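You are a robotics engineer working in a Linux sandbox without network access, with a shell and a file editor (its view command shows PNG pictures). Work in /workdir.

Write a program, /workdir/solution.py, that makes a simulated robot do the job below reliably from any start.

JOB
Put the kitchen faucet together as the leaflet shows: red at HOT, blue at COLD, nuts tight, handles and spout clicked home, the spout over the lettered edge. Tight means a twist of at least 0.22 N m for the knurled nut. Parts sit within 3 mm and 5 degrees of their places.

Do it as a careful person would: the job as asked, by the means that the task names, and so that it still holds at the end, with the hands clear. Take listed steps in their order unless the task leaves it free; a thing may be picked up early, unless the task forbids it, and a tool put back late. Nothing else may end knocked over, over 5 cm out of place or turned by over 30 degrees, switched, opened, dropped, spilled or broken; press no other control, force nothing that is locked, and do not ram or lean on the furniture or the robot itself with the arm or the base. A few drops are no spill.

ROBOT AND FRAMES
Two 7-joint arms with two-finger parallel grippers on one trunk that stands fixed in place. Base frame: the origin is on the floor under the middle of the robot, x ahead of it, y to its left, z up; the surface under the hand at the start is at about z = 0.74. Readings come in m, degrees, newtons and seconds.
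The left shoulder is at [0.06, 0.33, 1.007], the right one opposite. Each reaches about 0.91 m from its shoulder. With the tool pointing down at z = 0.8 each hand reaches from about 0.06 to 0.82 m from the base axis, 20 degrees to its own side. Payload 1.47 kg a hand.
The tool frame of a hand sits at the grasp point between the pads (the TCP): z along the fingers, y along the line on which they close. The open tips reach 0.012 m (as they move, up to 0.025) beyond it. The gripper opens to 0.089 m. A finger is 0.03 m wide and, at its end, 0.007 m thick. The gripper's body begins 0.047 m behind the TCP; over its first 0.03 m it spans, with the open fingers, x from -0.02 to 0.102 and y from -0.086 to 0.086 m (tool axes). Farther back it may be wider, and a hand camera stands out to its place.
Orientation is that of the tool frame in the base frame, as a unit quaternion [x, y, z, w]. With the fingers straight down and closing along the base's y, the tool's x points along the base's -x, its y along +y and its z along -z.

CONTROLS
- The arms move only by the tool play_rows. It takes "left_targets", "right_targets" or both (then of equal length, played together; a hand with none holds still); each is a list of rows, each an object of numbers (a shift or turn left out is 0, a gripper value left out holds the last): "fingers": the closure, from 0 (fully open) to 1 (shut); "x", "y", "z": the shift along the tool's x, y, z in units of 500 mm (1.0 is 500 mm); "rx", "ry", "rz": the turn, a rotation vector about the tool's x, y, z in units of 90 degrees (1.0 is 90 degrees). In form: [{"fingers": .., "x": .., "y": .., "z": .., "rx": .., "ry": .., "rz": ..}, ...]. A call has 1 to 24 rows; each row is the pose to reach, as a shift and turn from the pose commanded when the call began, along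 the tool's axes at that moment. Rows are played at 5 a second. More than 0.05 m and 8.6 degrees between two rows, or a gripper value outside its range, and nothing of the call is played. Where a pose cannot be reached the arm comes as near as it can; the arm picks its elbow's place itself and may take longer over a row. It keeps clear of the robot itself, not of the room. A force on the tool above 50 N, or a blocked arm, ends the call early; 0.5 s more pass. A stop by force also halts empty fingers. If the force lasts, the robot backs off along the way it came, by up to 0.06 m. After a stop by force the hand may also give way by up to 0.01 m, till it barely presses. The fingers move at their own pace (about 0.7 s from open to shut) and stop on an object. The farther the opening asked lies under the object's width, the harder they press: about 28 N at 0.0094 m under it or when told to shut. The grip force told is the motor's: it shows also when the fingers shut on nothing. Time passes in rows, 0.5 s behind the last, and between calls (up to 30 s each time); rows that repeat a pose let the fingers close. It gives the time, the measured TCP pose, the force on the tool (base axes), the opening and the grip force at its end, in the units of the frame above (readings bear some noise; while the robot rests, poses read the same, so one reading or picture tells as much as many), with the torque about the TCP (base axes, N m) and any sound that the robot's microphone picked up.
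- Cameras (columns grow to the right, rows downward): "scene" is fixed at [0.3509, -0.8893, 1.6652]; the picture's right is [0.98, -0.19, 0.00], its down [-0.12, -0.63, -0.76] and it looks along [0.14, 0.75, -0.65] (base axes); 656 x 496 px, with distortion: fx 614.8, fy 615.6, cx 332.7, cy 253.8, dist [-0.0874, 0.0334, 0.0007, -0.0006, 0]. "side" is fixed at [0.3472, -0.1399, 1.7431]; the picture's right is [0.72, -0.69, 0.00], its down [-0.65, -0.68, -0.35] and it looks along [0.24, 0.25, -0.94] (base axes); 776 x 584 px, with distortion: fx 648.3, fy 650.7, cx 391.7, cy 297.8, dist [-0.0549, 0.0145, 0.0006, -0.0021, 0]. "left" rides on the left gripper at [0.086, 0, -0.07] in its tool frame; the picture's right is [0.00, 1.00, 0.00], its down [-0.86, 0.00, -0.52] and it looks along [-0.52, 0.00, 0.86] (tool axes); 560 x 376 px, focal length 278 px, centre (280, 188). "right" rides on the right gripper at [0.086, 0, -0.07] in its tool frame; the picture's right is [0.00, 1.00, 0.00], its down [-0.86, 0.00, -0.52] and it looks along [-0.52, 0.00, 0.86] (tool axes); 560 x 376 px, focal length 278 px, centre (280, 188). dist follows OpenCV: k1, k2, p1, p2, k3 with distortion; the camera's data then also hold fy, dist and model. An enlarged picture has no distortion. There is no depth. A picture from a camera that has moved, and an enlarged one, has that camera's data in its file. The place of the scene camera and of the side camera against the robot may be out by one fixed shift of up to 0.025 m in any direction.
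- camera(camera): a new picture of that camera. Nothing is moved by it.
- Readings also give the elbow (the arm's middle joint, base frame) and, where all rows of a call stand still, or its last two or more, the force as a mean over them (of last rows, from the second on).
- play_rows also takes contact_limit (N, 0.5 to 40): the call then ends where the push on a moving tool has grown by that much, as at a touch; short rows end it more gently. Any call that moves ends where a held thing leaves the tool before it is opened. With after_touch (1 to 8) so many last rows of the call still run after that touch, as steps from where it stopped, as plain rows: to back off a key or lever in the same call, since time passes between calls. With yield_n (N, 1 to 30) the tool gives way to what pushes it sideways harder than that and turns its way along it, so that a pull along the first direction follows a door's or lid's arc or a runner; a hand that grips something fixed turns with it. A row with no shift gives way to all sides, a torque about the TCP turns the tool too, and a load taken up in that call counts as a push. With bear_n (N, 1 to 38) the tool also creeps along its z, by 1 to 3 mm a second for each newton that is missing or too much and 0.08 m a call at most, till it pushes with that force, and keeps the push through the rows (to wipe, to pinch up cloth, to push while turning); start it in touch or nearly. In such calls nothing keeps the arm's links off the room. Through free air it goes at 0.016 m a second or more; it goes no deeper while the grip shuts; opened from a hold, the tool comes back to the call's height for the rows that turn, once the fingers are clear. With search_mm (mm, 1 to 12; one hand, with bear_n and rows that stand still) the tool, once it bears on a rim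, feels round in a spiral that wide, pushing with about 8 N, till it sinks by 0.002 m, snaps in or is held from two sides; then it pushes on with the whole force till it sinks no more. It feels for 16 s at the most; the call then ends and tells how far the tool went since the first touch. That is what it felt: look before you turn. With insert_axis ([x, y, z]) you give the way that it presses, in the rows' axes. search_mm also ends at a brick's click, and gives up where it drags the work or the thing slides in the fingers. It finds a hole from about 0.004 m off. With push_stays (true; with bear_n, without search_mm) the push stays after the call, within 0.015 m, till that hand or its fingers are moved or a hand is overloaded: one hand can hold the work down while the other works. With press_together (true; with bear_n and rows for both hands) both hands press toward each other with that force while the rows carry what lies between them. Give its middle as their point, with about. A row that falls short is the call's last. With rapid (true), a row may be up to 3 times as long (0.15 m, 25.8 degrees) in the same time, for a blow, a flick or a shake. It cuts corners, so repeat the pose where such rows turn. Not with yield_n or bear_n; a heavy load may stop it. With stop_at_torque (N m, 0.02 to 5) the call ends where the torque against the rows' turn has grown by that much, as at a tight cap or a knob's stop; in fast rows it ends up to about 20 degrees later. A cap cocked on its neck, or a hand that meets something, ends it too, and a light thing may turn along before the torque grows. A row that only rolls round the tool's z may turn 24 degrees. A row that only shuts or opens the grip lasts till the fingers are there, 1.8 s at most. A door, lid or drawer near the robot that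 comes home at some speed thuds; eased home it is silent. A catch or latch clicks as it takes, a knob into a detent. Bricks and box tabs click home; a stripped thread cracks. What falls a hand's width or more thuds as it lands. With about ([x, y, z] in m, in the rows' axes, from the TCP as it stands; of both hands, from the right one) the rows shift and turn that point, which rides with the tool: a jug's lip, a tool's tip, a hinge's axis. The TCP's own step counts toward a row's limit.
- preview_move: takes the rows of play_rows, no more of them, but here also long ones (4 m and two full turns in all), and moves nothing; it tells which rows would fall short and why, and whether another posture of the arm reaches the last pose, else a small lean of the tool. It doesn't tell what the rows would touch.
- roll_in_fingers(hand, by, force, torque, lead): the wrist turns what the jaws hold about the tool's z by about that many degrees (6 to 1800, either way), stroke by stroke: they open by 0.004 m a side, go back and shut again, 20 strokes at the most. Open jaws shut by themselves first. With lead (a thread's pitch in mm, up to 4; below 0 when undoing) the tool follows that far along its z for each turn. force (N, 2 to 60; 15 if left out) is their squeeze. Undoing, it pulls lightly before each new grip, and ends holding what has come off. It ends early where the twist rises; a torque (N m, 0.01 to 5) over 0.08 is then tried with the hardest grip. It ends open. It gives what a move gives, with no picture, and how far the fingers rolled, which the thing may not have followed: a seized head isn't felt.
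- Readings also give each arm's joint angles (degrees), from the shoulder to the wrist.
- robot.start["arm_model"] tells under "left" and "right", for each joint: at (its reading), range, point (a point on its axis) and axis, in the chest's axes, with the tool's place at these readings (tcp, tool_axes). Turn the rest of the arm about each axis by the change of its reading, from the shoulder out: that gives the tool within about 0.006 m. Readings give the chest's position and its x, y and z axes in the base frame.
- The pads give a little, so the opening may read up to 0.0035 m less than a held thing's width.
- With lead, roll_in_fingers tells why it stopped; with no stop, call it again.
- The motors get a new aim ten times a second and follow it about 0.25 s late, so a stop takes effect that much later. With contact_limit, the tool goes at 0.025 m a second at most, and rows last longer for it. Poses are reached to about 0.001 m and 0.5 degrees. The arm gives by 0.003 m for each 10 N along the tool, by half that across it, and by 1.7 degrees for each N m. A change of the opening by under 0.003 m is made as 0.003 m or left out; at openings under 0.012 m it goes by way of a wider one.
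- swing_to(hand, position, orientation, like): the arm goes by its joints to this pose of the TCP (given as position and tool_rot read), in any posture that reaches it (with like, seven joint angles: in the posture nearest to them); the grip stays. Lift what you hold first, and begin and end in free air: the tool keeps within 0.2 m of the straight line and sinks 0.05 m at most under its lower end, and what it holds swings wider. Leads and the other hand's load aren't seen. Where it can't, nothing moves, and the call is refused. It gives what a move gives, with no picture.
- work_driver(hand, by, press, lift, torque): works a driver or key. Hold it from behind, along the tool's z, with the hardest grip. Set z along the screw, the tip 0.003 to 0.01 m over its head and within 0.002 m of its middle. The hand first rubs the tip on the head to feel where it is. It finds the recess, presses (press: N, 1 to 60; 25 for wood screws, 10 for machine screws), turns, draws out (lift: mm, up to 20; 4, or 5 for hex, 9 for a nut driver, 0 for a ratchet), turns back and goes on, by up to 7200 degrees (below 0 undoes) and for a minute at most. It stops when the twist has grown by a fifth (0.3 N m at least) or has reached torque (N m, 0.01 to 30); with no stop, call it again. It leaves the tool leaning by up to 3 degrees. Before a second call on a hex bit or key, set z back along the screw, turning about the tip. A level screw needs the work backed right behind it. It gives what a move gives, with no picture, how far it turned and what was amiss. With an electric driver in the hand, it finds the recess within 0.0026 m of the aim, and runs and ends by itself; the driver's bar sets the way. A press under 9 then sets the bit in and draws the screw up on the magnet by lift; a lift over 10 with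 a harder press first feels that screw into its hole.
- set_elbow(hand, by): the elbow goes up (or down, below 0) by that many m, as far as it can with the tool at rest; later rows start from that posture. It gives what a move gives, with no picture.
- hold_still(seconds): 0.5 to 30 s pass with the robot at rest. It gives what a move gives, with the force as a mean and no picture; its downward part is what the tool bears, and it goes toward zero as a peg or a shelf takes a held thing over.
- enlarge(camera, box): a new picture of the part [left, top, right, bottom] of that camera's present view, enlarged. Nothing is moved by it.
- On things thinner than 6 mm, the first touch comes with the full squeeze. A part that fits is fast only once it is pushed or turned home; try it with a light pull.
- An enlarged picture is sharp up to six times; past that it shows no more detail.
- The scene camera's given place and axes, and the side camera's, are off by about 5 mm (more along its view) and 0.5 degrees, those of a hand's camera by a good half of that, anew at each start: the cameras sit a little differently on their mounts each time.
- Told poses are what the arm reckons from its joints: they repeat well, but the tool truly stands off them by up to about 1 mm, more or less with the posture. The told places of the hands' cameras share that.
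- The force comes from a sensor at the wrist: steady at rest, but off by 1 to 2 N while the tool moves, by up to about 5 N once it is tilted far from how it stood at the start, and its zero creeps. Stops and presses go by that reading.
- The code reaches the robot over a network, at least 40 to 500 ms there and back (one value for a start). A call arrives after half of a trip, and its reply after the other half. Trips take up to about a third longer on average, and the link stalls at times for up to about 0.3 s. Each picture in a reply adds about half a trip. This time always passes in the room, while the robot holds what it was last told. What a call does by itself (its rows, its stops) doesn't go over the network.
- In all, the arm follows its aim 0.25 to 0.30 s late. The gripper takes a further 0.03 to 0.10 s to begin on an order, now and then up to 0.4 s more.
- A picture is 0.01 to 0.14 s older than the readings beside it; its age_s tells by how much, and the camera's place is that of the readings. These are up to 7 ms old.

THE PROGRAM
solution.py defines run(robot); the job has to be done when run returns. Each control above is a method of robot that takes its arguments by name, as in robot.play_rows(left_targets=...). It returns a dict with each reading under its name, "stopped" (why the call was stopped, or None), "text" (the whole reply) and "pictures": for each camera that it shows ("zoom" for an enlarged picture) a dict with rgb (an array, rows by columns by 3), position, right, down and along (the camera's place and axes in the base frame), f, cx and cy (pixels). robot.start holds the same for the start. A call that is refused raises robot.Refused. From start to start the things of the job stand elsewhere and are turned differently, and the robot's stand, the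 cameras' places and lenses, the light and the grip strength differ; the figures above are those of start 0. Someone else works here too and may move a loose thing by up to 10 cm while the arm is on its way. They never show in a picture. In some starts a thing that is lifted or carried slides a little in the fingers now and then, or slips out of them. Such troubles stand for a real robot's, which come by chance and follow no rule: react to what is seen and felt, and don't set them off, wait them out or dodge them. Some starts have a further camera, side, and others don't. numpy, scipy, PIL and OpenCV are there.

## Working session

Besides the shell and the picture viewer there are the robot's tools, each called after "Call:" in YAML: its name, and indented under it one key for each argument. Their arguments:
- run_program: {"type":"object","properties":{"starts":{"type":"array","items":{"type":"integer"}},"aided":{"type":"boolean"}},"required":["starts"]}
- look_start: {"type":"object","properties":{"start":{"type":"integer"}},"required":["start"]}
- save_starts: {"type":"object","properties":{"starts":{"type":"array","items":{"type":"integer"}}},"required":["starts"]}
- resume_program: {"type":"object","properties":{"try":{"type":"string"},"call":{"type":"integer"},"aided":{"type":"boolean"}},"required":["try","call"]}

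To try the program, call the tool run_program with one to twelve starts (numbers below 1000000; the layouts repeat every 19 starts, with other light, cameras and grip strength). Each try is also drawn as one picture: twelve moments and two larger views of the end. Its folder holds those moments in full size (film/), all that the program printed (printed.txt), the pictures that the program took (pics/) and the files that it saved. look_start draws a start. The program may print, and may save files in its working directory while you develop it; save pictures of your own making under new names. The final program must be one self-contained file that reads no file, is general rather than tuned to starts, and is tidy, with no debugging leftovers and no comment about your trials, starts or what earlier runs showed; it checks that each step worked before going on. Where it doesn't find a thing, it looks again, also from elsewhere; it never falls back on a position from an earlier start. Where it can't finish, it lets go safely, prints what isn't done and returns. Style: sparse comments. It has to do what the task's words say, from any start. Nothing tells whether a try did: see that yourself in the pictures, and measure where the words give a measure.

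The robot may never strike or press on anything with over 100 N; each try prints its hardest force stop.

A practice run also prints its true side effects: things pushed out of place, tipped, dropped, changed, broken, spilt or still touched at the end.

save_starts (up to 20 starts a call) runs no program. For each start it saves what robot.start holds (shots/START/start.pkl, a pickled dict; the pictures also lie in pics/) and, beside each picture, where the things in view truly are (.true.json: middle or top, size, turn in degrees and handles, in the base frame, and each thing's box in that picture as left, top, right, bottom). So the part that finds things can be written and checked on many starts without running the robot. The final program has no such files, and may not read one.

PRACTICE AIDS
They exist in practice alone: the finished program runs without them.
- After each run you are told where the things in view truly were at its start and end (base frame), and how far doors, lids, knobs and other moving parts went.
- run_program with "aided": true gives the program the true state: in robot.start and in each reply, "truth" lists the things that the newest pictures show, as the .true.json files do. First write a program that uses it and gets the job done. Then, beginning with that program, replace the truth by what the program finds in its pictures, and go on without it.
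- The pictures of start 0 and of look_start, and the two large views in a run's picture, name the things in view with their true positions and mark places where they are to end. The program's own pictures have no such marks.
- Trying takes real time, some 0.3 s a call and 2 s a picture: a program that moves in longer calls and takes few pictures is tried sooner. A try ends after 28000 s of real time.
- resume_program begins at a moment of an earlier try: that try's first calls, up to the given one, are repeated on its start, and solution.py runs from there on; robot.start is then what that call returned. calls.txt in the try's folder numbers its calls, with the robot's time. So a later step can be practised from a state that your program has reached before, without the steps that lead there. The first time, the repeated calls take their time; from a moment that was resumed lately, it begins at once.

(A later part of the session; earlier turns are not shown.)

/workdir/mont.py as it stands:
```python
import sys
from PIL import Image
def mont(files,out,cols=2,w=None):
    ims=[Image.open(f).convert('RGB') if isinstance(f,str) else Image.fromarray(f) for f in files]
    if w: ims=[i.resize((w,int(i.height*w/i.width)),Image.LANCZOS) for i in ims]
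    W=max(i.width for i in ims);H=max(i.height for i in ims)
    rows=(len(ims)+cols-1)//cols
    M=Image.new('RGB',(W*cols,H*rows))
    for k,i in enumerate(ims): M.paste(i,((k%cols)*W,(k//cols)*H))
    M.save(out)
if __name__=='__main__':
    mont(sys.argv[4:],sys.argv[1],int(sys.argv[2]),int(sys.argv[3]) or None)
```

View /workdir/v/a.png

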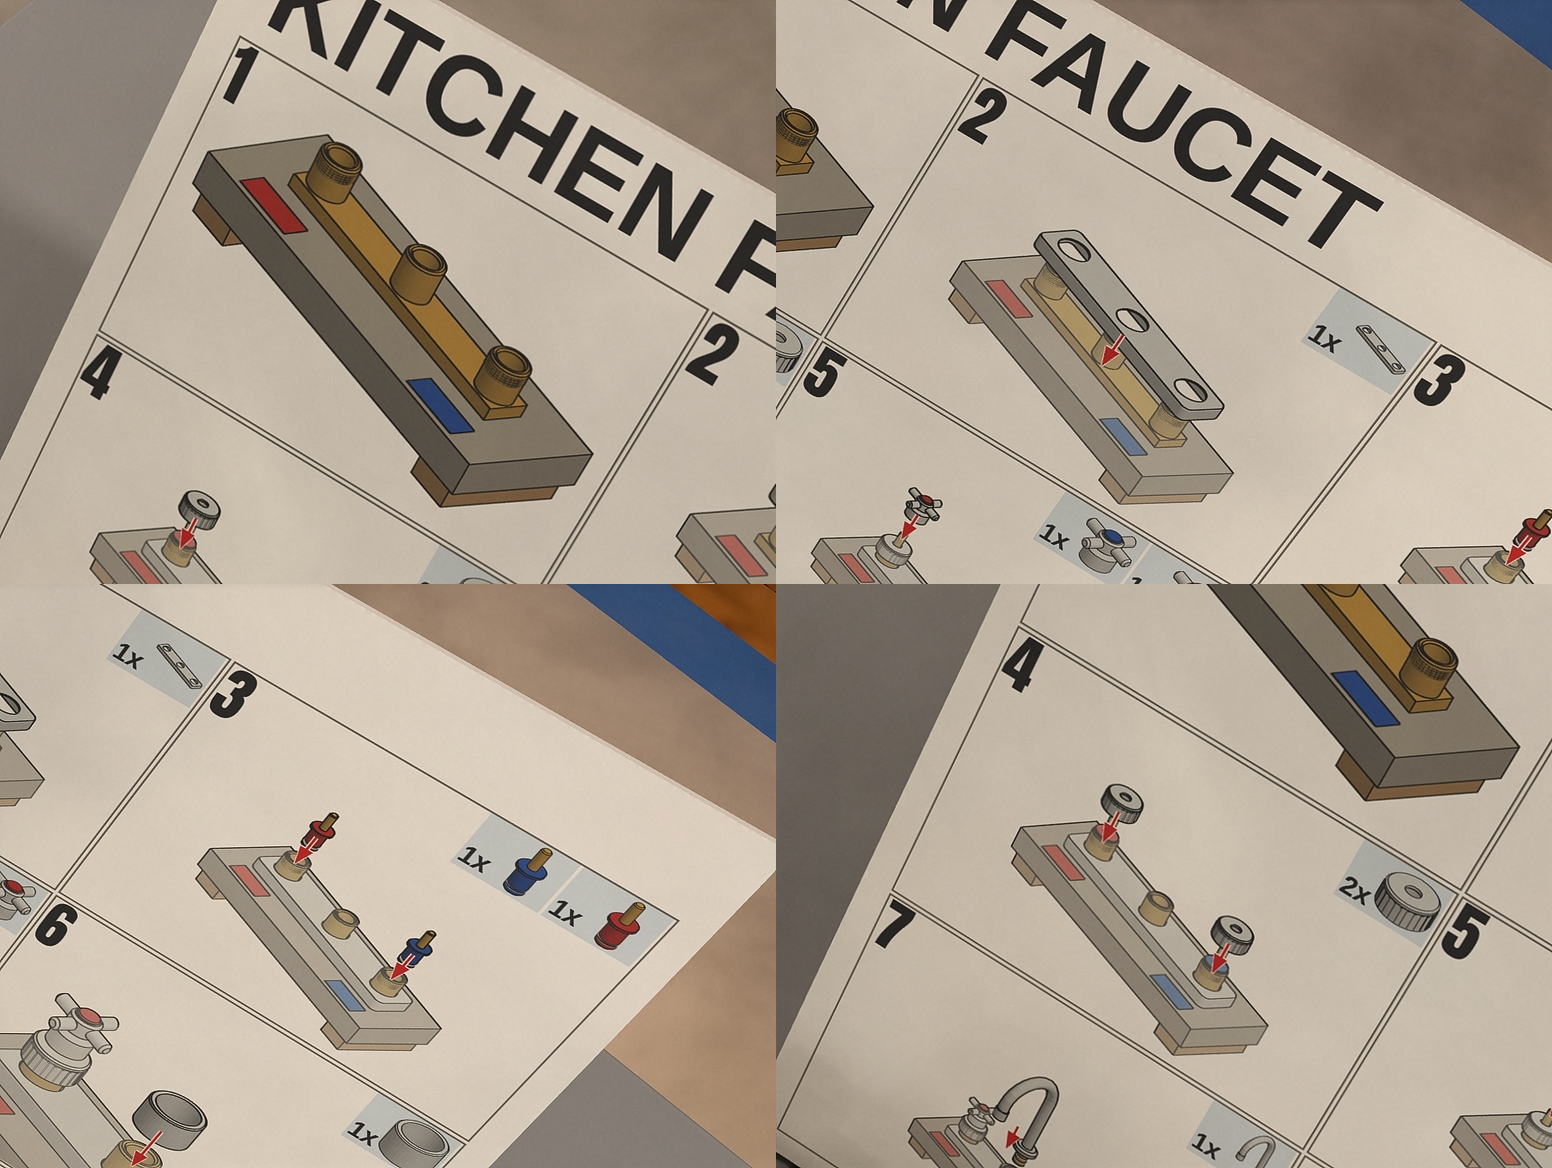

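View /workdir/v/b.png

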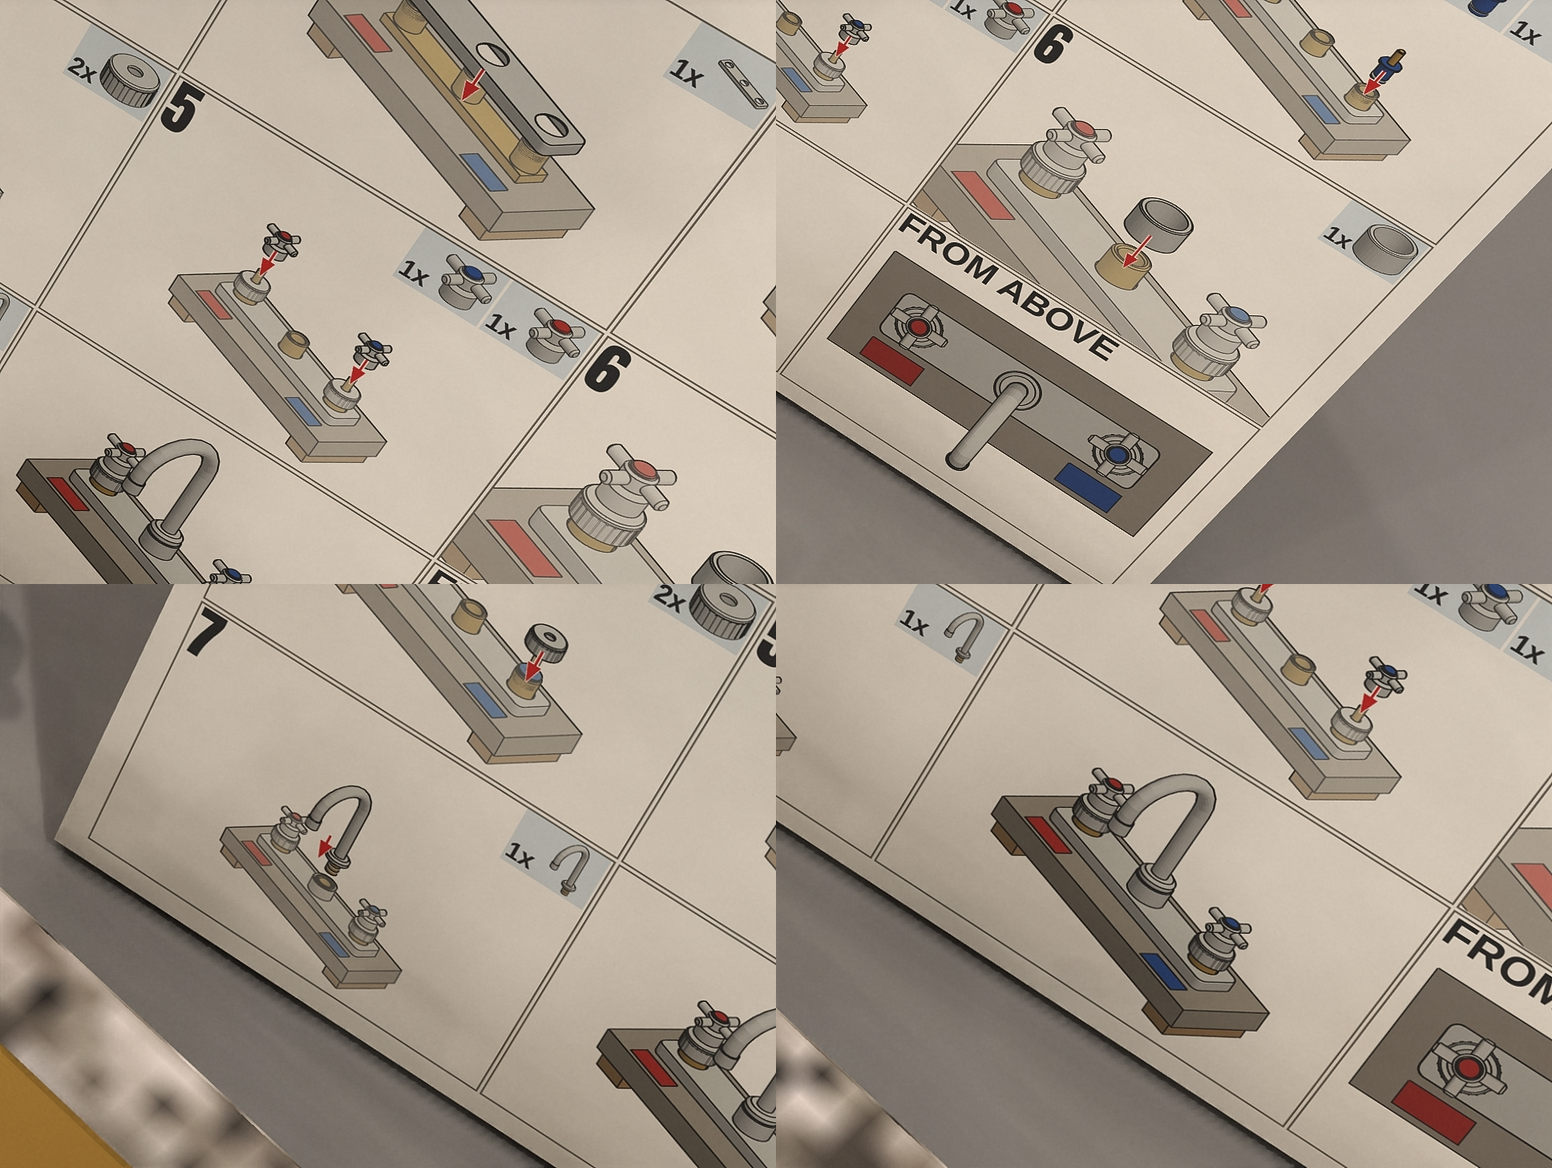

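View /workdir/v/c.png

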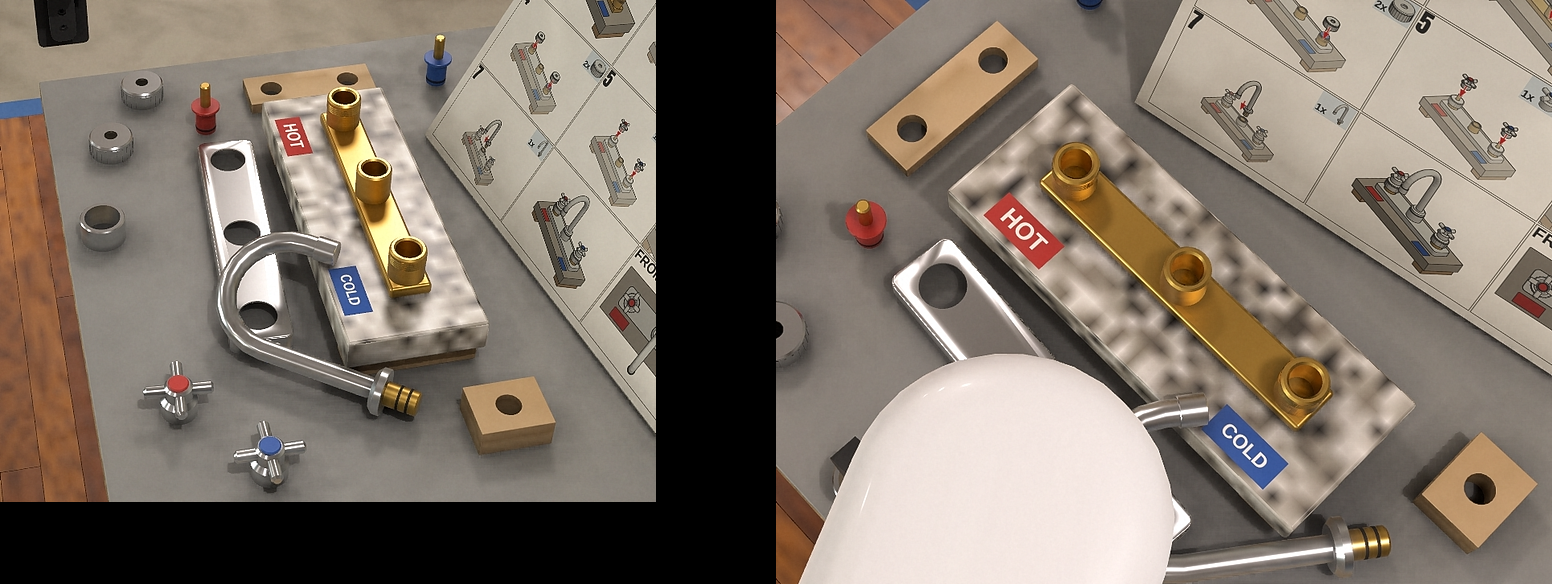

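```bash
cd /workdir; python3 - <<'E'
import json,pickle,glob
import numpy as np
from mont import mont
for s in range(19):
    d={}
    for f in sorted(glob.glob(f'shots/{s}/pics/*.true.json')):
        for t in json.load(open(f))['things']:
            d[(t['name'],tuple(t['centre']))]=t
    st=pickle.load(open(f'shots/{s}/start.pkl','rb'))
    print('---',s,st['left_position'],st['right_position'],st['chest position'],list(st['pictures']), np.round(st['pictures']['scene']['position'],2), np.round(st['pictures']['side']['position'],2) if 'side' in st['pictures'] else None)
    for k,t in sorted(d.items()):
        print('  ',t['name'],t['centre'],t['size'],t['yaw'],t['tilt'],t['foot_top_z'],{k:v for k,v in t.items() if k not in('name','centre','size','yaw','tilt','foot_top_z','box')} or '')
E
```

```text
--- 0 [0.3945, 0.2423, 1.0728] [0.3827, -0.0852, 1.1319] [0.0001, 0.0001, 1.007] ['scene', 'right', 'left', 'side'] [ 0.35 -0.89  1.67] [ 0.35 -0.14  1.74]
   blue capped handle [0.506, -0.202, 0.757] [0.056, 0.056, 0.034] 180.0 0 [0.74, 0.774] 
   cold cartridge [0.782, 0.248, 0.768] [0.028, 0.028, 0.056] -164.0 0 [0.74, 0.796] 
   deck plate [0.537, 0.049, 0.748] [0.26, 0.054, 0.016] -94.0 0 [0.74, 0.756] 
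   faucet spout [0.579, -0.085, 0.779] [0.039, 0.13, 0.195] 58.0 88 [0.733, 0.825] 
   hot cartridge [0.535, 0.218, 0.768] [0.028, 0.028, 0.056] -162.0 0 [0.74, 0.796] 
   knurled nut [0.439, 0.205, 0.75] [0.042, 0.042, 0.02] -66.0 0 [0.74, 0.76] 
   knurled nut [0.481, 0.282, 0.75] [0.042, 0.042, 0.02] -178.0 0 [0.74, 0.76] 
   red capped handle [0.448, -0.128, 0.757] [0.056, 0.056, 0.034] -95.0 0 [0.74, 0.774] 
   spout collar [0.415, 0.086, 0.752] [0.041, 0.041, 0.024] 124.0 0 [0.74, 0.763] 
--- 1 [0.3481, 0.18, 1.1018] [0.3756, -0.1118, 1.0909] [-0.0001, 0.0001, 1.007] ['scene', 'right', 'left', 'side'] [ 0.26 -0.57  1.47] [ 0.42 -0.03  1.74]
   blue capped handle [0.59, -0.267, 0.757] [0.056, 0.056, 0.034] -75.0 0 [0.74, 0.774] 
   cold cartridge [0.571, 0.26, 0.768] [0.028, 0.028, 0.056] 178.0 0 [0.74, 0.796] 
   deck plate [0.52, -0.065, 0.748] [0.26, 0.054, 0.016] -87.0 0 [0.74, 0.756] 
   faucet spout [0.744, -0.249, 0.755] [0.039, 0.13, 0.195] 169.0 94 [0.728, 0.781] 
   hot cartridge [0.757, -0.075, 0.768] [0.028, 0.028, 0.056] 91.0 0 [0.74, 0.796] 
   knurled nut [0.476, 0.113, 0.75] [0.042, 0.042, 0.02] -170.0 0 [0.74, 0.76] 
   knurled nut [0.527, 0.192, 0.75] [0.042, 0.042, 0.02] -52.0 0 [0.74, 0.76] 
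   red capped handle [0.492, -0.251, 0.757] [0.056, 0.056, 0.034] -84.0 0 [0.74, 0.774] 
   spout collar [0.434, -0.051, 0.752] [0.041, 0.041, 0.024] 34.0 0 [0.74, 0.763] 
--- 2 [0.3713, 0.2757, 1.1075] [0.4414, -0.1376, 1.05] [-0.0001, -0.0, 1.0071] ['scene', 'right', 'left', 'side'] [ 1.09 -0.37  1.46] [0.41 0.11 1.77]
   blue capped handle [0.52, -0.193, 0.757] [0.056, 0.056, 0.034] -131.0 0 [0.74, 0.774] 
   cold cartridge [0.72, 0.287, 0.768] [0.028, 0.028, 0.056] 122.0 0 [0.74, 0.796] 
   deck plate [0.604, 0.086, 0.748] [0.26, 0.054, 0.016] -80.0 0 [0.74, 0.756] 
   faucet spout [0.715, -0.198, 0.755] [0.039, 0.13, 0.195] 176.0 94 [0.728, 0.781] 
   hot cartridge [0.829, 0.255, 0.768] [0.028, 0.028, 0.056] 27.0 0 [0.74, 0.796] 
   knurled nut [0.484, 0.198, 0.75] [0.042, 0.042, 0.02] -3.0 0 [0.74, 0.76] 
   knurled nut [0.533, 0.283, 0.75] [0.042, 0.042, 0.02] -20.0 0 [0.74, 0.76] 
   red capped handle [0.459, -0.068, 0.757] [0.056, 0.056, 0.034] -141.0 0 [0.74, 0.774] 
   spout collar [0.492, 0.095, 0.752] [0.041, 0.041, 0.024] 83.0 0 [0.74, 0.763] 
--- 3 [0.3804, 0.0905, 1.0655] [0.4037, -0.2247, 1.0491] [0.0001, -0.0, 1.0072] ['scene', 'right', 'left', 'side'] [-0.04 -1.36  1.81] [ 0.41 -0.2   1.77]
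   blue capped handle [0.572, -0.364, 0.757] [0.056, 0.056, 0.034] 14.0 0 [0.74, 0.774] 
   cold cartridge [0.752, 0.054, 0.768] [0.028, 0.028, 0.056] -63.0 0 [0.74, 0.796] 
   deck plate [0.544, -0.071, 0.748] [0.26, 0.054, 0.016] -79.0 0 [0.74, 0.756] 
   faucet spout [0.683, -0.342, 0.766] [0.039, 0.13, 0.195] -89.0 72 [0.695, 0.838] 
   hot cartridge [0.727, -0.069, 0.768] [0.028, 0.028, 0.056] -24.0 0 [0.74, 0.796] 
   knurled nut [0.432, 0.127, 0.75] [0.042, 0.042, 0.02] 142.0 0 [0.74, 0.76] 
   knurled nut [0.446, 0.021, 0.75] [0.042, 0.042, 0.02] 15.0 0 [0.74, 0.76] 
   red capped handle [0.483, -0.27, 0.757] [0.056, 0.056, 0.034] 135.0 0 [0.74, 0.774] 
   spout collar [0.436, -0.186, 0.752] [0.041, 0.041, 0.024] 142.0 0 [0.74, 0.763] 
--- 4 [0.3412, 0.192, 1.1324] [0.4926, -0.0506, 1.1136] [-0.0001, 0.0, 1.0071] ['scene', 'right', 'left', 'side'] [0.33 0.59 1.55] [ 0.15 -0.08  2.04]
   blue capped handle [0.507, -0.14, 0.757] [0.056, 0.056, 0.034] 39.0 0 [0.74, 0.774] 
   cold cartridge [0.55, 0.233, 0.768] [0.028, 0.028, 0.056] -97.0 0 [0.74, 0.796] 
   deck plate [0.531, 0.05, 0.748] [0.26, 0.054, 0.016] -96.0 0 [0.74, 0.756] 
   faucet spout [0.585, -0.098, 0.765] [0.039, 0.13, 0.195] -149.0 81 [0.723, 0.807] 
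   hot cartridge [0.747, 0.068, 0.768] [0.028, 0.028, 0.056] -24.0 0 [0.74, 0.796] 
   knurled nut [0.482, 0.231, 0.75] [0.042, 0.042, 0.02] 109.0 0 [0.74, 0.76] 
   knurled nut [0.543, 0.305, 0.75] [0.042, 0.042, 0.02] -80.0 0 [0.74, 0.76] 
   red capped handle [0.421, -0.15, 0.757] [0.056, 0.056, 0.034] -4.0 0 [0.74, 0.774] 
   spout collar [0.438, -0.023, 0.752] [0.041, 0.041, 0.024] -154.0 0 [0.74, 0.763] 
--- 5 [0.3707, 0.1268, 1.0824] [0.4162, -0.2024, 1.09] [0.0001, -0.0001, 1.0071] ['scene', 'right', 'left', 'side'] [0.38 0.53 1.52] [ 0.39 -0.09  1.77]
   blue capped handle [0.544, -0.21, 0.757] [0.056, 0.056, 0.034] 61.0 0 [0.74, 0.774] 
   cold cartridge [0.734, 0.055, 0.768] [0.028, 0.028, 0.056] 81.0 0 [0.74, 0.796] 
   deck plate [0.523, -0.024, 0.748] [0.26, 0.054, 0.016] -95.0 0 [0.74, 0.756] 
   faucet spout [0.668, -0.257, 0.755] [0.039, 0.13, 0.195] -154.0 94 [0.728, 0.781] 
   hot cartridge [0.75, -0.053, 0.768] [0.028, 0.028, 0.056] -118.0 0 [0.74, 0.796] 
   knurled nut [0.439, 0.061, 0.75] [0.042, 0.042, 0.02] -37.0 0 [0.74, 0.76] 
   knurled nut [0.442, 0.204, 0.75] [0.042, 0.042, 0.02] -135.0 0 [0.74, 0.76] 
   red capped handle [0.433, -0.083, 0.757] [0.056, 0.056, 0.034] 113.0 0 [0.74, 0.774] 
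   spout collar [0.537, 0.193, 0.752] [0.041, 0.041, 0.024] -173.0 0 [0.74, 0.763] 
--- 6 [0.3619, 0.1494, 1.1156] [0.4275, -0.1766, 1.0774] [-0.0002, -0.0, 1.007] ['scene', 'right', 'left', 'side'] [ 0.26 -0.75  1.45] [ 0.63 -0.14  1.78]
   blue capped handle [0.501, -0.327, 0.757] [0.056, 0.056, 0.034] -74.0 0 [0.74, 0.774] 
   cold cartridge [0.797, 0.134, 0.768] [0.028, 0.028, 0.056] 89.0 0 [0.74, 0.796] 
   deck plate [0.532, -0.042, 0.748] [0.26, 0.054, 0.016] -83.0 0 [0.74, 0.756] 
   faucet spout [0.671, -0.32, 0.761] [0.039, 0.13, 0.195] 48.0 80 [0.71, 0.811] 
   hot cartridge [0.689, 0.117, 0.768] [0.028, 0.028, 0.056] -150.0 0 [0.74, 0.796] 
   knurled nut [0.444, 0.05, 0.75] [0.042, 0.042, 0.02] 100.0 0 [0.74, 0.76] 
   knurled nut [0.542, 0.17, 0.75] [0.042, 0.042, 0.02] -154.0 0 [0.74, 0.76] 
   red capped handle [0.423, -0.059, 0.757] [0.056, 0.056, 0.034] -173.0 0 [0.74, 0.774] 
   spout collar [0.461, 0.161, 0.752] [0.041, 0.041, 0.024] 165.0 0 [0.74, 0.763] 
--- 7 [0.3681, 0.1334, 1.1132] [0.419, -0.1971, 1.0872] [-0.0, -0.0, 1.007] ['scene', 'right', 'left', 'side'] [ 0.34 -0.75  1.34] [ 0.43 -0.06  1.74]
   blue capped handle [0.539, -0.304, 0.757] [0.056, 0.056, 0.034] 169.0 0 [0.74, 0.774] 
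   cold cartridge [0.739, -0.025, 0.768] [0.028, 0.028, 0.056] 129.0 0 [0.74, 0.796] 
   deck plate [0.52, -0.069, 0.748] [0.26, 0.054, 0.016] -95.0 0 [0.74, 0.756] 
   faucet spout [0.618, -0.235, 0.782] [0.039, 0.13, 0.195] -126.0 95 [0.723, 0.84] 
   hot cartridge [0.576, 0.101, 0.768] [0.028, 0.028, 0.056] 147.0 1 [0.74, 0.796] 
   knurled nut [0.447, 0.01, 0.75] [0.042, 0.042, 0.02] 178.0 0 [0.74, 0.76] 
   knurled nut [0.459, 0.162, 0.75] [0.042, 0.042, 0.02] -49.0 0 [0.74, 0.76] 
   red capped handle [0.431, -0.144, 0.757] [0.056, 0.056, 0.034] -87.0 0 [0.74, 0.774] 
   spout collar [0.452, -0.294, 0.752] [0.041, 0.041, 0.024] 109.0 0 [0.74, 0.763] 
--- 8 [0.3719, 0.1225, 1.1024] [0.4493, -0.2268, 1.0965] [0.0001, -0.0, 1.007] ['scene', 'right', 'left', 'side'] [ 0.26 -0.92  1.76] [ 0.11 -0.33  2.05]
   blue capped handle [0.485, -0.299, 0.757] [0.056, 0.056, 0.034] -86.0 0 [0.74, 0.774] 
   cold cartridge [0.75, 0.022, 0.768] [0.028, 0.028, 0.056] 154.0 0 [0.74, 0.796] 
   deck plate [0.537, -0.018, 0.748] [0.26, 0.054, 0.016] -88.0 0 [0.74, 0.756] 
   faucet spout [0.639, -0.296, 0.755] [0.039, 0.13, 0.195] -7.0 94 [0.728, 0.781] 
   hot cartridge [0.798, 0.148, 0.768] [0.028, 0.028, 0.056] 125.0 0 [0.74, 0.796] 
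   knurled nut [0.424, 0.063, 0.75] [0.042, 0.042, 0.02] 23.0 0 [0.74, 0.76] 
   knurled nut [0.474, 0.182, 0.75] [0.042, 0.042, 0.02] 23.0 0 [0.74, 0.76] 
   red capped handle [0.435, -0.201, 0.757] [0.056, 0.056, 0.034] 159.0 0 [0.74, 0.774] 
   spout collar [0.425, -0.024, 0.752] [0.041, 0.041, 0.024] -114.0 0 [0.74, 0.763] 
--- 9 [0.431, 0.1687, 1.0417] [0.3563, -0.1626, 1.1255] [0.0001, -0.0, 1.007] ['scene', 'right', 'left', 'side'] [ 0.25 -0.67  1.42] [0.26 0.06 1.69]
   blue capped handle [0.521, -0.302, 0.757] [0.056, 0.056, 0.034] 4.0 0 [0.74, 0.774] 
   cold cartridge [0.74, 0.041, 0.768] [0.028, 0.028, 0.056] 28.0 0 [0.74, 0.796] 
   deck plate [0.529, -0.121, 0.748] [0.26, 0.054, 0.016] -88.0 0 [0.74, 0.756] 
   faucet spout [0.697, -0.248, 0.789] [0.039, 0.13, 0.195] 143.0 72 [0.73, 0.848] 
   hot cartridge [0.734, -0.098, 0.768] [0.028, 0.028, 0.056] -51.0 0 [0.74, 0.796] 
   knurled nut [0.455, -0.053, 0.75] [0.042, 0.042, 0.02] -169.0 0 [0.74, 0.76] 
   knurled nut [0.472, 0.075, 0.75] [0.042, 0.042, 0.02] 38.0 0 [0.74, 0.76] 
   red capped handle [0.44, -0.212, 0.757] [0.056, 0.056, 0.034] -52.0 0 [0.74, 0.774] 
   spout collar [0.422, -0.131, 0.752] [0.041, 0.041, 0.024] -95.0 0 [0.74, 0.763] 
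--- 10 [0.3905, 0.2487, 1.1194] [0.4501, -0.1092, 1.0355] [0.0, -0.0002, 1.0068] ['scene', 'right', 'left', 'side'] [ 0.54 -0.59  1.42] [0.44 0.18 1.72]
   blue capped handle [0.573, -0.133, 0.757] [0.056, 0.056, 0.034] -162.0 0 [0.74, 0.774] 
   cold cartridge [0.779, 0.057, 0.768] [0.028, 0.028, 0.056] 50.0 0 [0.74, 0.796] 
   deck plate [0.581, 0.118, 0.748] [0.26, 0.054, 0.016] -82.0 0 [0.74, 0.756] 
   faucet spout [0.608, -0.049, 0.763] [0.039, 0.13, 0.195] 39.0 95 [0.721, 0.804] 
   folded blue t-shirt [0.657, -0.398, 0.749] [0.286, 0.372, 0.02] -91.0 0 [0.736, 0.762] 
   folded blue t-shirt [0.661, -0.4, 0.769] [0.286, 0.372, 0.02] -89.0 0 [0.756, 0.781] 
   hot cartridge [0.689, 0.26, 0.768] [0.028, 0.028, 0.056] -108.0 0 [0.74, 0.796] 
   knurled nut [0.475, 0.12, 0.75] [0.042, 0.042, 0.02] -115.0 0 [0.74, 0.76] 
   knurled nut [0.475, 0.238, 0.75] [0.042, 0.042, 0.02] 64.0 0 [0.74, 0.76] 
   red capped handle [0.476, -0.155, 0.757] [0.056, 0.056, 0.034] 133.0 0 [0.74, 0.774] 
   spout collar [0.488, 0.044, 0.752] [0.041, 0.041, 0.024] -43.0 0 [0.74, 0.763] 
--- 11 [0.4036, 0.2282, 1.1005] [0.375, -0.1135, 1.1164] [-0.0001, -0.0, 1.0071] ['scene', 'right', 'left', 'side'] [ 0.38 -0.64  1.5 ] [ 0.36 -0.04  1.75]
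   blue capped handle [0.463, -0.262, 0.757] [0.056, 0.056, 0.034] 148.0 0 [0.74, 0.774] 
   cold cartridge [0.42, 0.147, 0.768] [0.028, 0.028, 0.056] 90.0 0 [0.74, 0.796] 
   deck plate [0.519, 0.002, 0.748] [0.26, 0.054, 0.016] -88.0 0 [0.74, 0.756] 
   faucet spout [0.6, -0.276, 0.755] [0.039, 0.13, 0.195] -148.0 94 [0.728, 0.781] 
   hot cartridge [0.505, 0.217, 0.768] [0.028, 0.028, 0.056] 51.0 0 [0.74, 0.796] 
   knurled nut [0.419, 0.078, 0.75] [0.042, 0.042, 0.02] -64.0 0 [0.74, 0.76] 
   knurled nut [0.435, 0.238, 0.75] [0.042, 0.042, 0.02] 175.0 0 [0.74, 0.76] 
   red capped handle [0.415, -0.102, 0.757] [0.056, 0.056, 0.034] -29.0 0 [0.74, 0.774] 
   spout collar [0.417, -0.026, 0.752] [0.041, 0.041, 0.024] -88.0 0 [0.74, 0.763] 
--- 12 [0.3664, 0.136, 1.0882] [0.4119, -0.2112, 1.0416] [0.0001, -0.0001, 1.007] ['scene', 'right', 'left', 'side'] [ 0.27 -0.76  1.41] [ 0.38 -0.25  1.75]
   blue capped handle [0.478, -0.373, 0.757] [0.056, 0.056, 0.034] -127.0 0 [0.74, 0.774] 
   cold cartridge [0.709, 0.147, 0.768] [0.028, 0.028, 0.056] -147.0 0 [0.74, 0.796] 
   deck plate [0.543, -0.152, 0.748] [0.26, 0.054, 0.016] 92.0 0 [0.74, 0.756] 
   faucet spout [0.706, -0.279, 0.777] [0.039, 0.13, 0.195] 152.0 85 [0.718, 0.836] 
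   hot cartridge [0.721, -0.089, 0.768] [0.028, 0.028, 0.056] 133.0 0 [0.74, 0.796] 
   knurled nut [0.433, 0.045, 0.75] [0.042, 0.042, 0.02] 126.0 0 [0.74, 0.76] 
   knurled nut [0.512, 0.065, 0.75] [0.042, 0.042, 0.02] 93.0 0 [0.74, 0.76] 
   red capped handle [0.444, -0.274, 0.757] [0.056, 0.056, 0.034] -27.0 0 [0.74, 0.774] 
   spout collar [0.457, -0.099, 0.752] [0.041, 0.041, 0.024] 112.0 0 [0.74, 0.763] 
--- 13 [0.352, 0.1726, 1.1122] [0.4305, -0.1695, 1.065] [0.0, 0.0001, 1.0069] ['scene', 'right', 'left', 'side'] [0.18 0.69 1.37] [0.32 0.04 1.77]
   blue capped handle [0.522, -0.209, 0.757] [0.056, 0.056, 0.034] 116.0 0 [0.74, 0.774] 
   cold cartridge [0.776, 0.219, 0.768] [0.028, 0.028, 0.056] -70.0 0 [0.74, 0.796] 
   deck plate [0.574, -0.003, 0.748] [0.26, 0.054, 0.016] -94.0 0 [0.74, 0.756] 
   faucet spout [0.719, -0.121, 0.777] [0.039, 0.13, 0.195] 129.0 52 [0.666, 0.887] 
   hot cartridge [0.808, 0.29, 0.768] [0.028, 0.028, 0.056] -33.0 0 [0.74, 0.796] 
   knurled nut [0.479, 0.14, 0.75] [0.042, 0.042, 0.02] 88.0 0 [0.74, 0.76] 
   knurled nut [0.585, 0.185, 0.75] [0.042, 0.042, 0.02] 116.0 0 [0.74, 0.76] 
   red capped handle [0.487, -0.127, 0.757] [0.056, 0.056, 0.034] 179.0 0 [0.74, 0.774] 
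   spout collar [0.627, -0.212, 0.752] [0.041, 0.041, 0.024] -23.0 0 [0.74, 0.763] 
--- 14 [0.3751, 0.113, 1.1069] [0.4121, -0.2113, 1.0303] [-0.0001, -0.0001, 1.0071] ['scene', 'right', 'left', 'side'] [ 0.49 -0.77  1.49] [ 0.37 -0.21  1.74]
   blue capped handle [0.488, -0.404, 0.757] [0.056, 0.056, 0.034] 80.0 0 [0.74, 0.774] 
   cold cartridge [0.697, 0.01, 0.768] [0.028, 0.028, 0.056] -30.0 0 [0.74, 0.796] 
   deck plate [0.539, -0.138, 0.748] [0.26, 0.054, 0.016] -84.0 0 [0.74, 0.756] 
   faucet spout [0.767, -0.351, 0.765] [0.039, 0.13, 0.195] 178.0 71 [0.693, 0.837] 
   hot cartridge [0.736, 0.114, 0.768] [0.028, 0.028, 0.056] 84.0 0 [0.74, 0.796] 
   knurled nut [0.453, -0.001, 0.75] [0.042, 0.042, 0.02] 132.0 0 [0.74, 0.76] 
   knurled nut [0.494, 0.077, 0.75] [0.042, 0.042, 0.02] -33.0 0 [0.74, 0.76] 
   red capped handle [0.443, -0.288, 0.757] [0.056, 0.056, 0.034] -107.0 0 [0.74, 0.774] 
   spout collar [0.588, -0.357, 0.752] [0.041, 0.041, 0.024] 128.0 0 [0.74, 0.763] 
--- 15 [0.3734, 0.1184, 1.0807] [0.4047, -0.2239, 1.0328] [0.0001, -0.0, 1.0071] ['scene', 'right', 'left', 'side'] [ 0.39 -0.86  1.34] [ 0.08 -0.26  2.04]
   blue capped handle [0.467, -0.374, 0.757] [0.056, 0.056, 0.034] -172.0 0 [0.74, 0.774] 
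   cold cartridge [0.464, -0.036, 0.768] [0.028, 0.028, 0.056] -79.0 0 [0.74, 0.796] 
   deck plate [0.543, -0.141, 0.748] [0.26, 0.054, 0.016] -91.0 0 [0.74, 0.756] 
   faucet spout [0.559, -0.234, 0.767] [0.039, 0.13, 0.195] 0.0 92 [0.743, 0.79] 
   hot cartridge [0.711, 0.057, 0.768] [0.028, 0.028, 0.056] 111.0 0 [0.74, 0.796] 
   knurled nut [0.409, 0.044, 0.75] [0.042, 0.042, 0.02] -4.0 0 [0.74, 0.76] 
   knurled nut [0.493, 0.12, 0.75] [0.042, 0.042, 0.02] -73.0 0 [0.74, 0.76] 
   red capped handle [0.436, -0.282, 0.757] [0.056, 0.056, 0.034] -93.0 0 [0.74, 0.774] 
   spout collar [0.412, -0.106, 0.752] [0.041, 0.041, 0.024] -114.0 0 [0.74, 0.763] 
--- 16 [0.3707, 0.1247, 1.08] [0.351, -0.1732, 1.099] [0.0001, 0.0001, 1.0071] ['scene', 'right', 'left', 'side'] [0.49 0.96 1.62] [0.36 0.2  1.76]
   blue capped handle [0.443, -0.296, 0.757] [0.056, 0.056, 0.034] -60.0 0 [0.74, 0.774] 
   cold cartridge [0.732, 0.092, 0.768] [0.028, 0.028, 0.056] 122.0 0 [0.74, 0.796] 
   deck plate [0.509, -0.09, 0.748] [0.26, 0.054, 0.016] -87.0 0 [0.74, 0.756] 
   faucet spout [0.511, -0.238, 0.761] [0.039, 0.13, 0.195] 36.0 95 [0.722, 0.8] 
   hot cartridge [0.817, 0.194, 0.768] [0.028, 0.028, 0.056] 148.0 0 [0.74, 0.796] 
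   knurled nut [0.419, -0.057, 0.75] [0.042, 0.042, 0.02] -129.0 0 [0.74, 0.76] 
   knurled nut [0.443, 0.131, 0.75] [0.042, 0.042, 0.02] -69.0 0 [0.74, 0.76] 
   red capped handle [0.419, -0.17, 0.757] [0.056, 0.056, 0.034] 107.0 0 [0.74, 0.774] 
   spout collar [0.519, 0.118, 0.752] [0.041, 0.041, 0.024] -94.0 0 [0.74, 0.763] 
--- 17 [0.3948, 0.325, 1.105] [0.4529, -0.0948, 1.0377] [-0.0, 0.0001, 1.0069] ['scene', 'right', 'left', 'side'] [ 0.13 -0.91  1.54] [0.27 0.18 1.76]
   blue capped handle [0.508, -0.06, 0.757] [0.056, 0.056, 0.034] -120.0 0 [0.74, 0.774] 
   cold cartridge [0.737, 0.132, 0.768] [0.028, 0.028, 0.056] -48.0 0 [0.74, 0.796] 
   deck plate [0.538, 0.107, 0.748] [0.26, 0.054, 0.016] -87.0 0 [0.74, 0.756] 
   faucet spout [0.587, -0.127, 0.755] [0.039, 0.13, 0.195] 12.0 94 [0.728, 0.781] 
   folded blue t-shirt [0.607, -0.348, 0.749] [0.286, 0.372, 0.02] -91.0 0 [0.736, 0.762] 
   folded blue t-shirt [0.612, -0.351, 0.769] [0.286, 0.372, 0.02] -89.0 0 [0.756, 0.781] 
   hot cartridge [0.586, 0.304, 0.768] [0.028, 0.028, 0.056] 94.0 0 [0.74, 0.796] 
   knurled nut [0.432, 0.292, 0.75] [0.042, 0.042, 0.02] 26.0 0 [0.74, 0.76] 
   knurled nut [0.515, 0.341, 0.75] [0.042, 0.042, 0.02] 99.0 0 [0.74, 0.76] 
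   red capped handle [0.435, -0.062, 0.757] [0.056, 0.056, 0.034] 106.0 0 [0.74, 0.774] 
   spout collar [0.443, 0.054, 0.752] [0.041, 0.041, 0.024] -2.0 0 [0.74, 0.763] 
--- 18 [0.3864, 0.2554, 1.1127] [0.5218, -0.0657, 1.0378] [0.0, -0.0, 1.0069] ['scene', 'right', 'left', 'side'] [0.16 0.9  1.66] [ 0.29 -0.15  1.69]
   blue capped handle [0.441, -0.163, 0.757] [0.056, 0.056, 0.034] -155.0 0 [0.74, 0.774] 
   cold cartridge [0.71, 0.257, 0.768] [0.028, 0.028, 0.056] -31.0 0 [0.74, 0.796] 
   deck plate [0.545, 0.059, 0.748] [0.26, 0.054, 0.016] -89.0 0 [0.74, 0.756] 
   faucet spout [0.526, -0.103, 0.758] [0.039, 0.13, 0.195] -139.0 87 [0.725, 0.791] 
   folded blue t-shirt [0.607, -0.398, 0.749] [0.286, 0.372, 0.02] -91.0 0 [0.736, 0.762] 
   folded blue t-shirt [0.611, -0.4, 0.769] [0.286, 0.372, 0.02] -89.0 0 [0.756, 0.781] 
   hot cartridge [0.419, 0.313, 0.768] [0.028, 0.028, 0.056] 34.0 0 [0.74, 0.796] 
   knurled nut [0.45, 0.2, 0.75] [0.042, 0.042, 0.02] -90.0 0 [0.74, 0.76] 
   knurled nut [0.494, 0.313, 0.75] [0.042, 0.042, 0.02] 69.0 0 [0.74, 0.76] 
   red capped handle [0.452, 0.001, 0.757] [0.056, 0.056, 0.034] -71.0 0 [0.74, 0.774] 
   spout collar [0.468, 0.13, 0.752] [0.041, 0.041, 0.024] 77.0 0 [0.74, 0.763] 
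```

```bash
cd /workdir; python3 - <<'E'
from mont import mont
mont([f'shots/{s}/pics/000_scene.png' for s in range(1,10)],'v/a.png',3,640)
mont([f'shots/{s}/pics/000_scene.png' for s in range(10,19)],'v/b.png',3,640)
E
```

```text
(no output)
```

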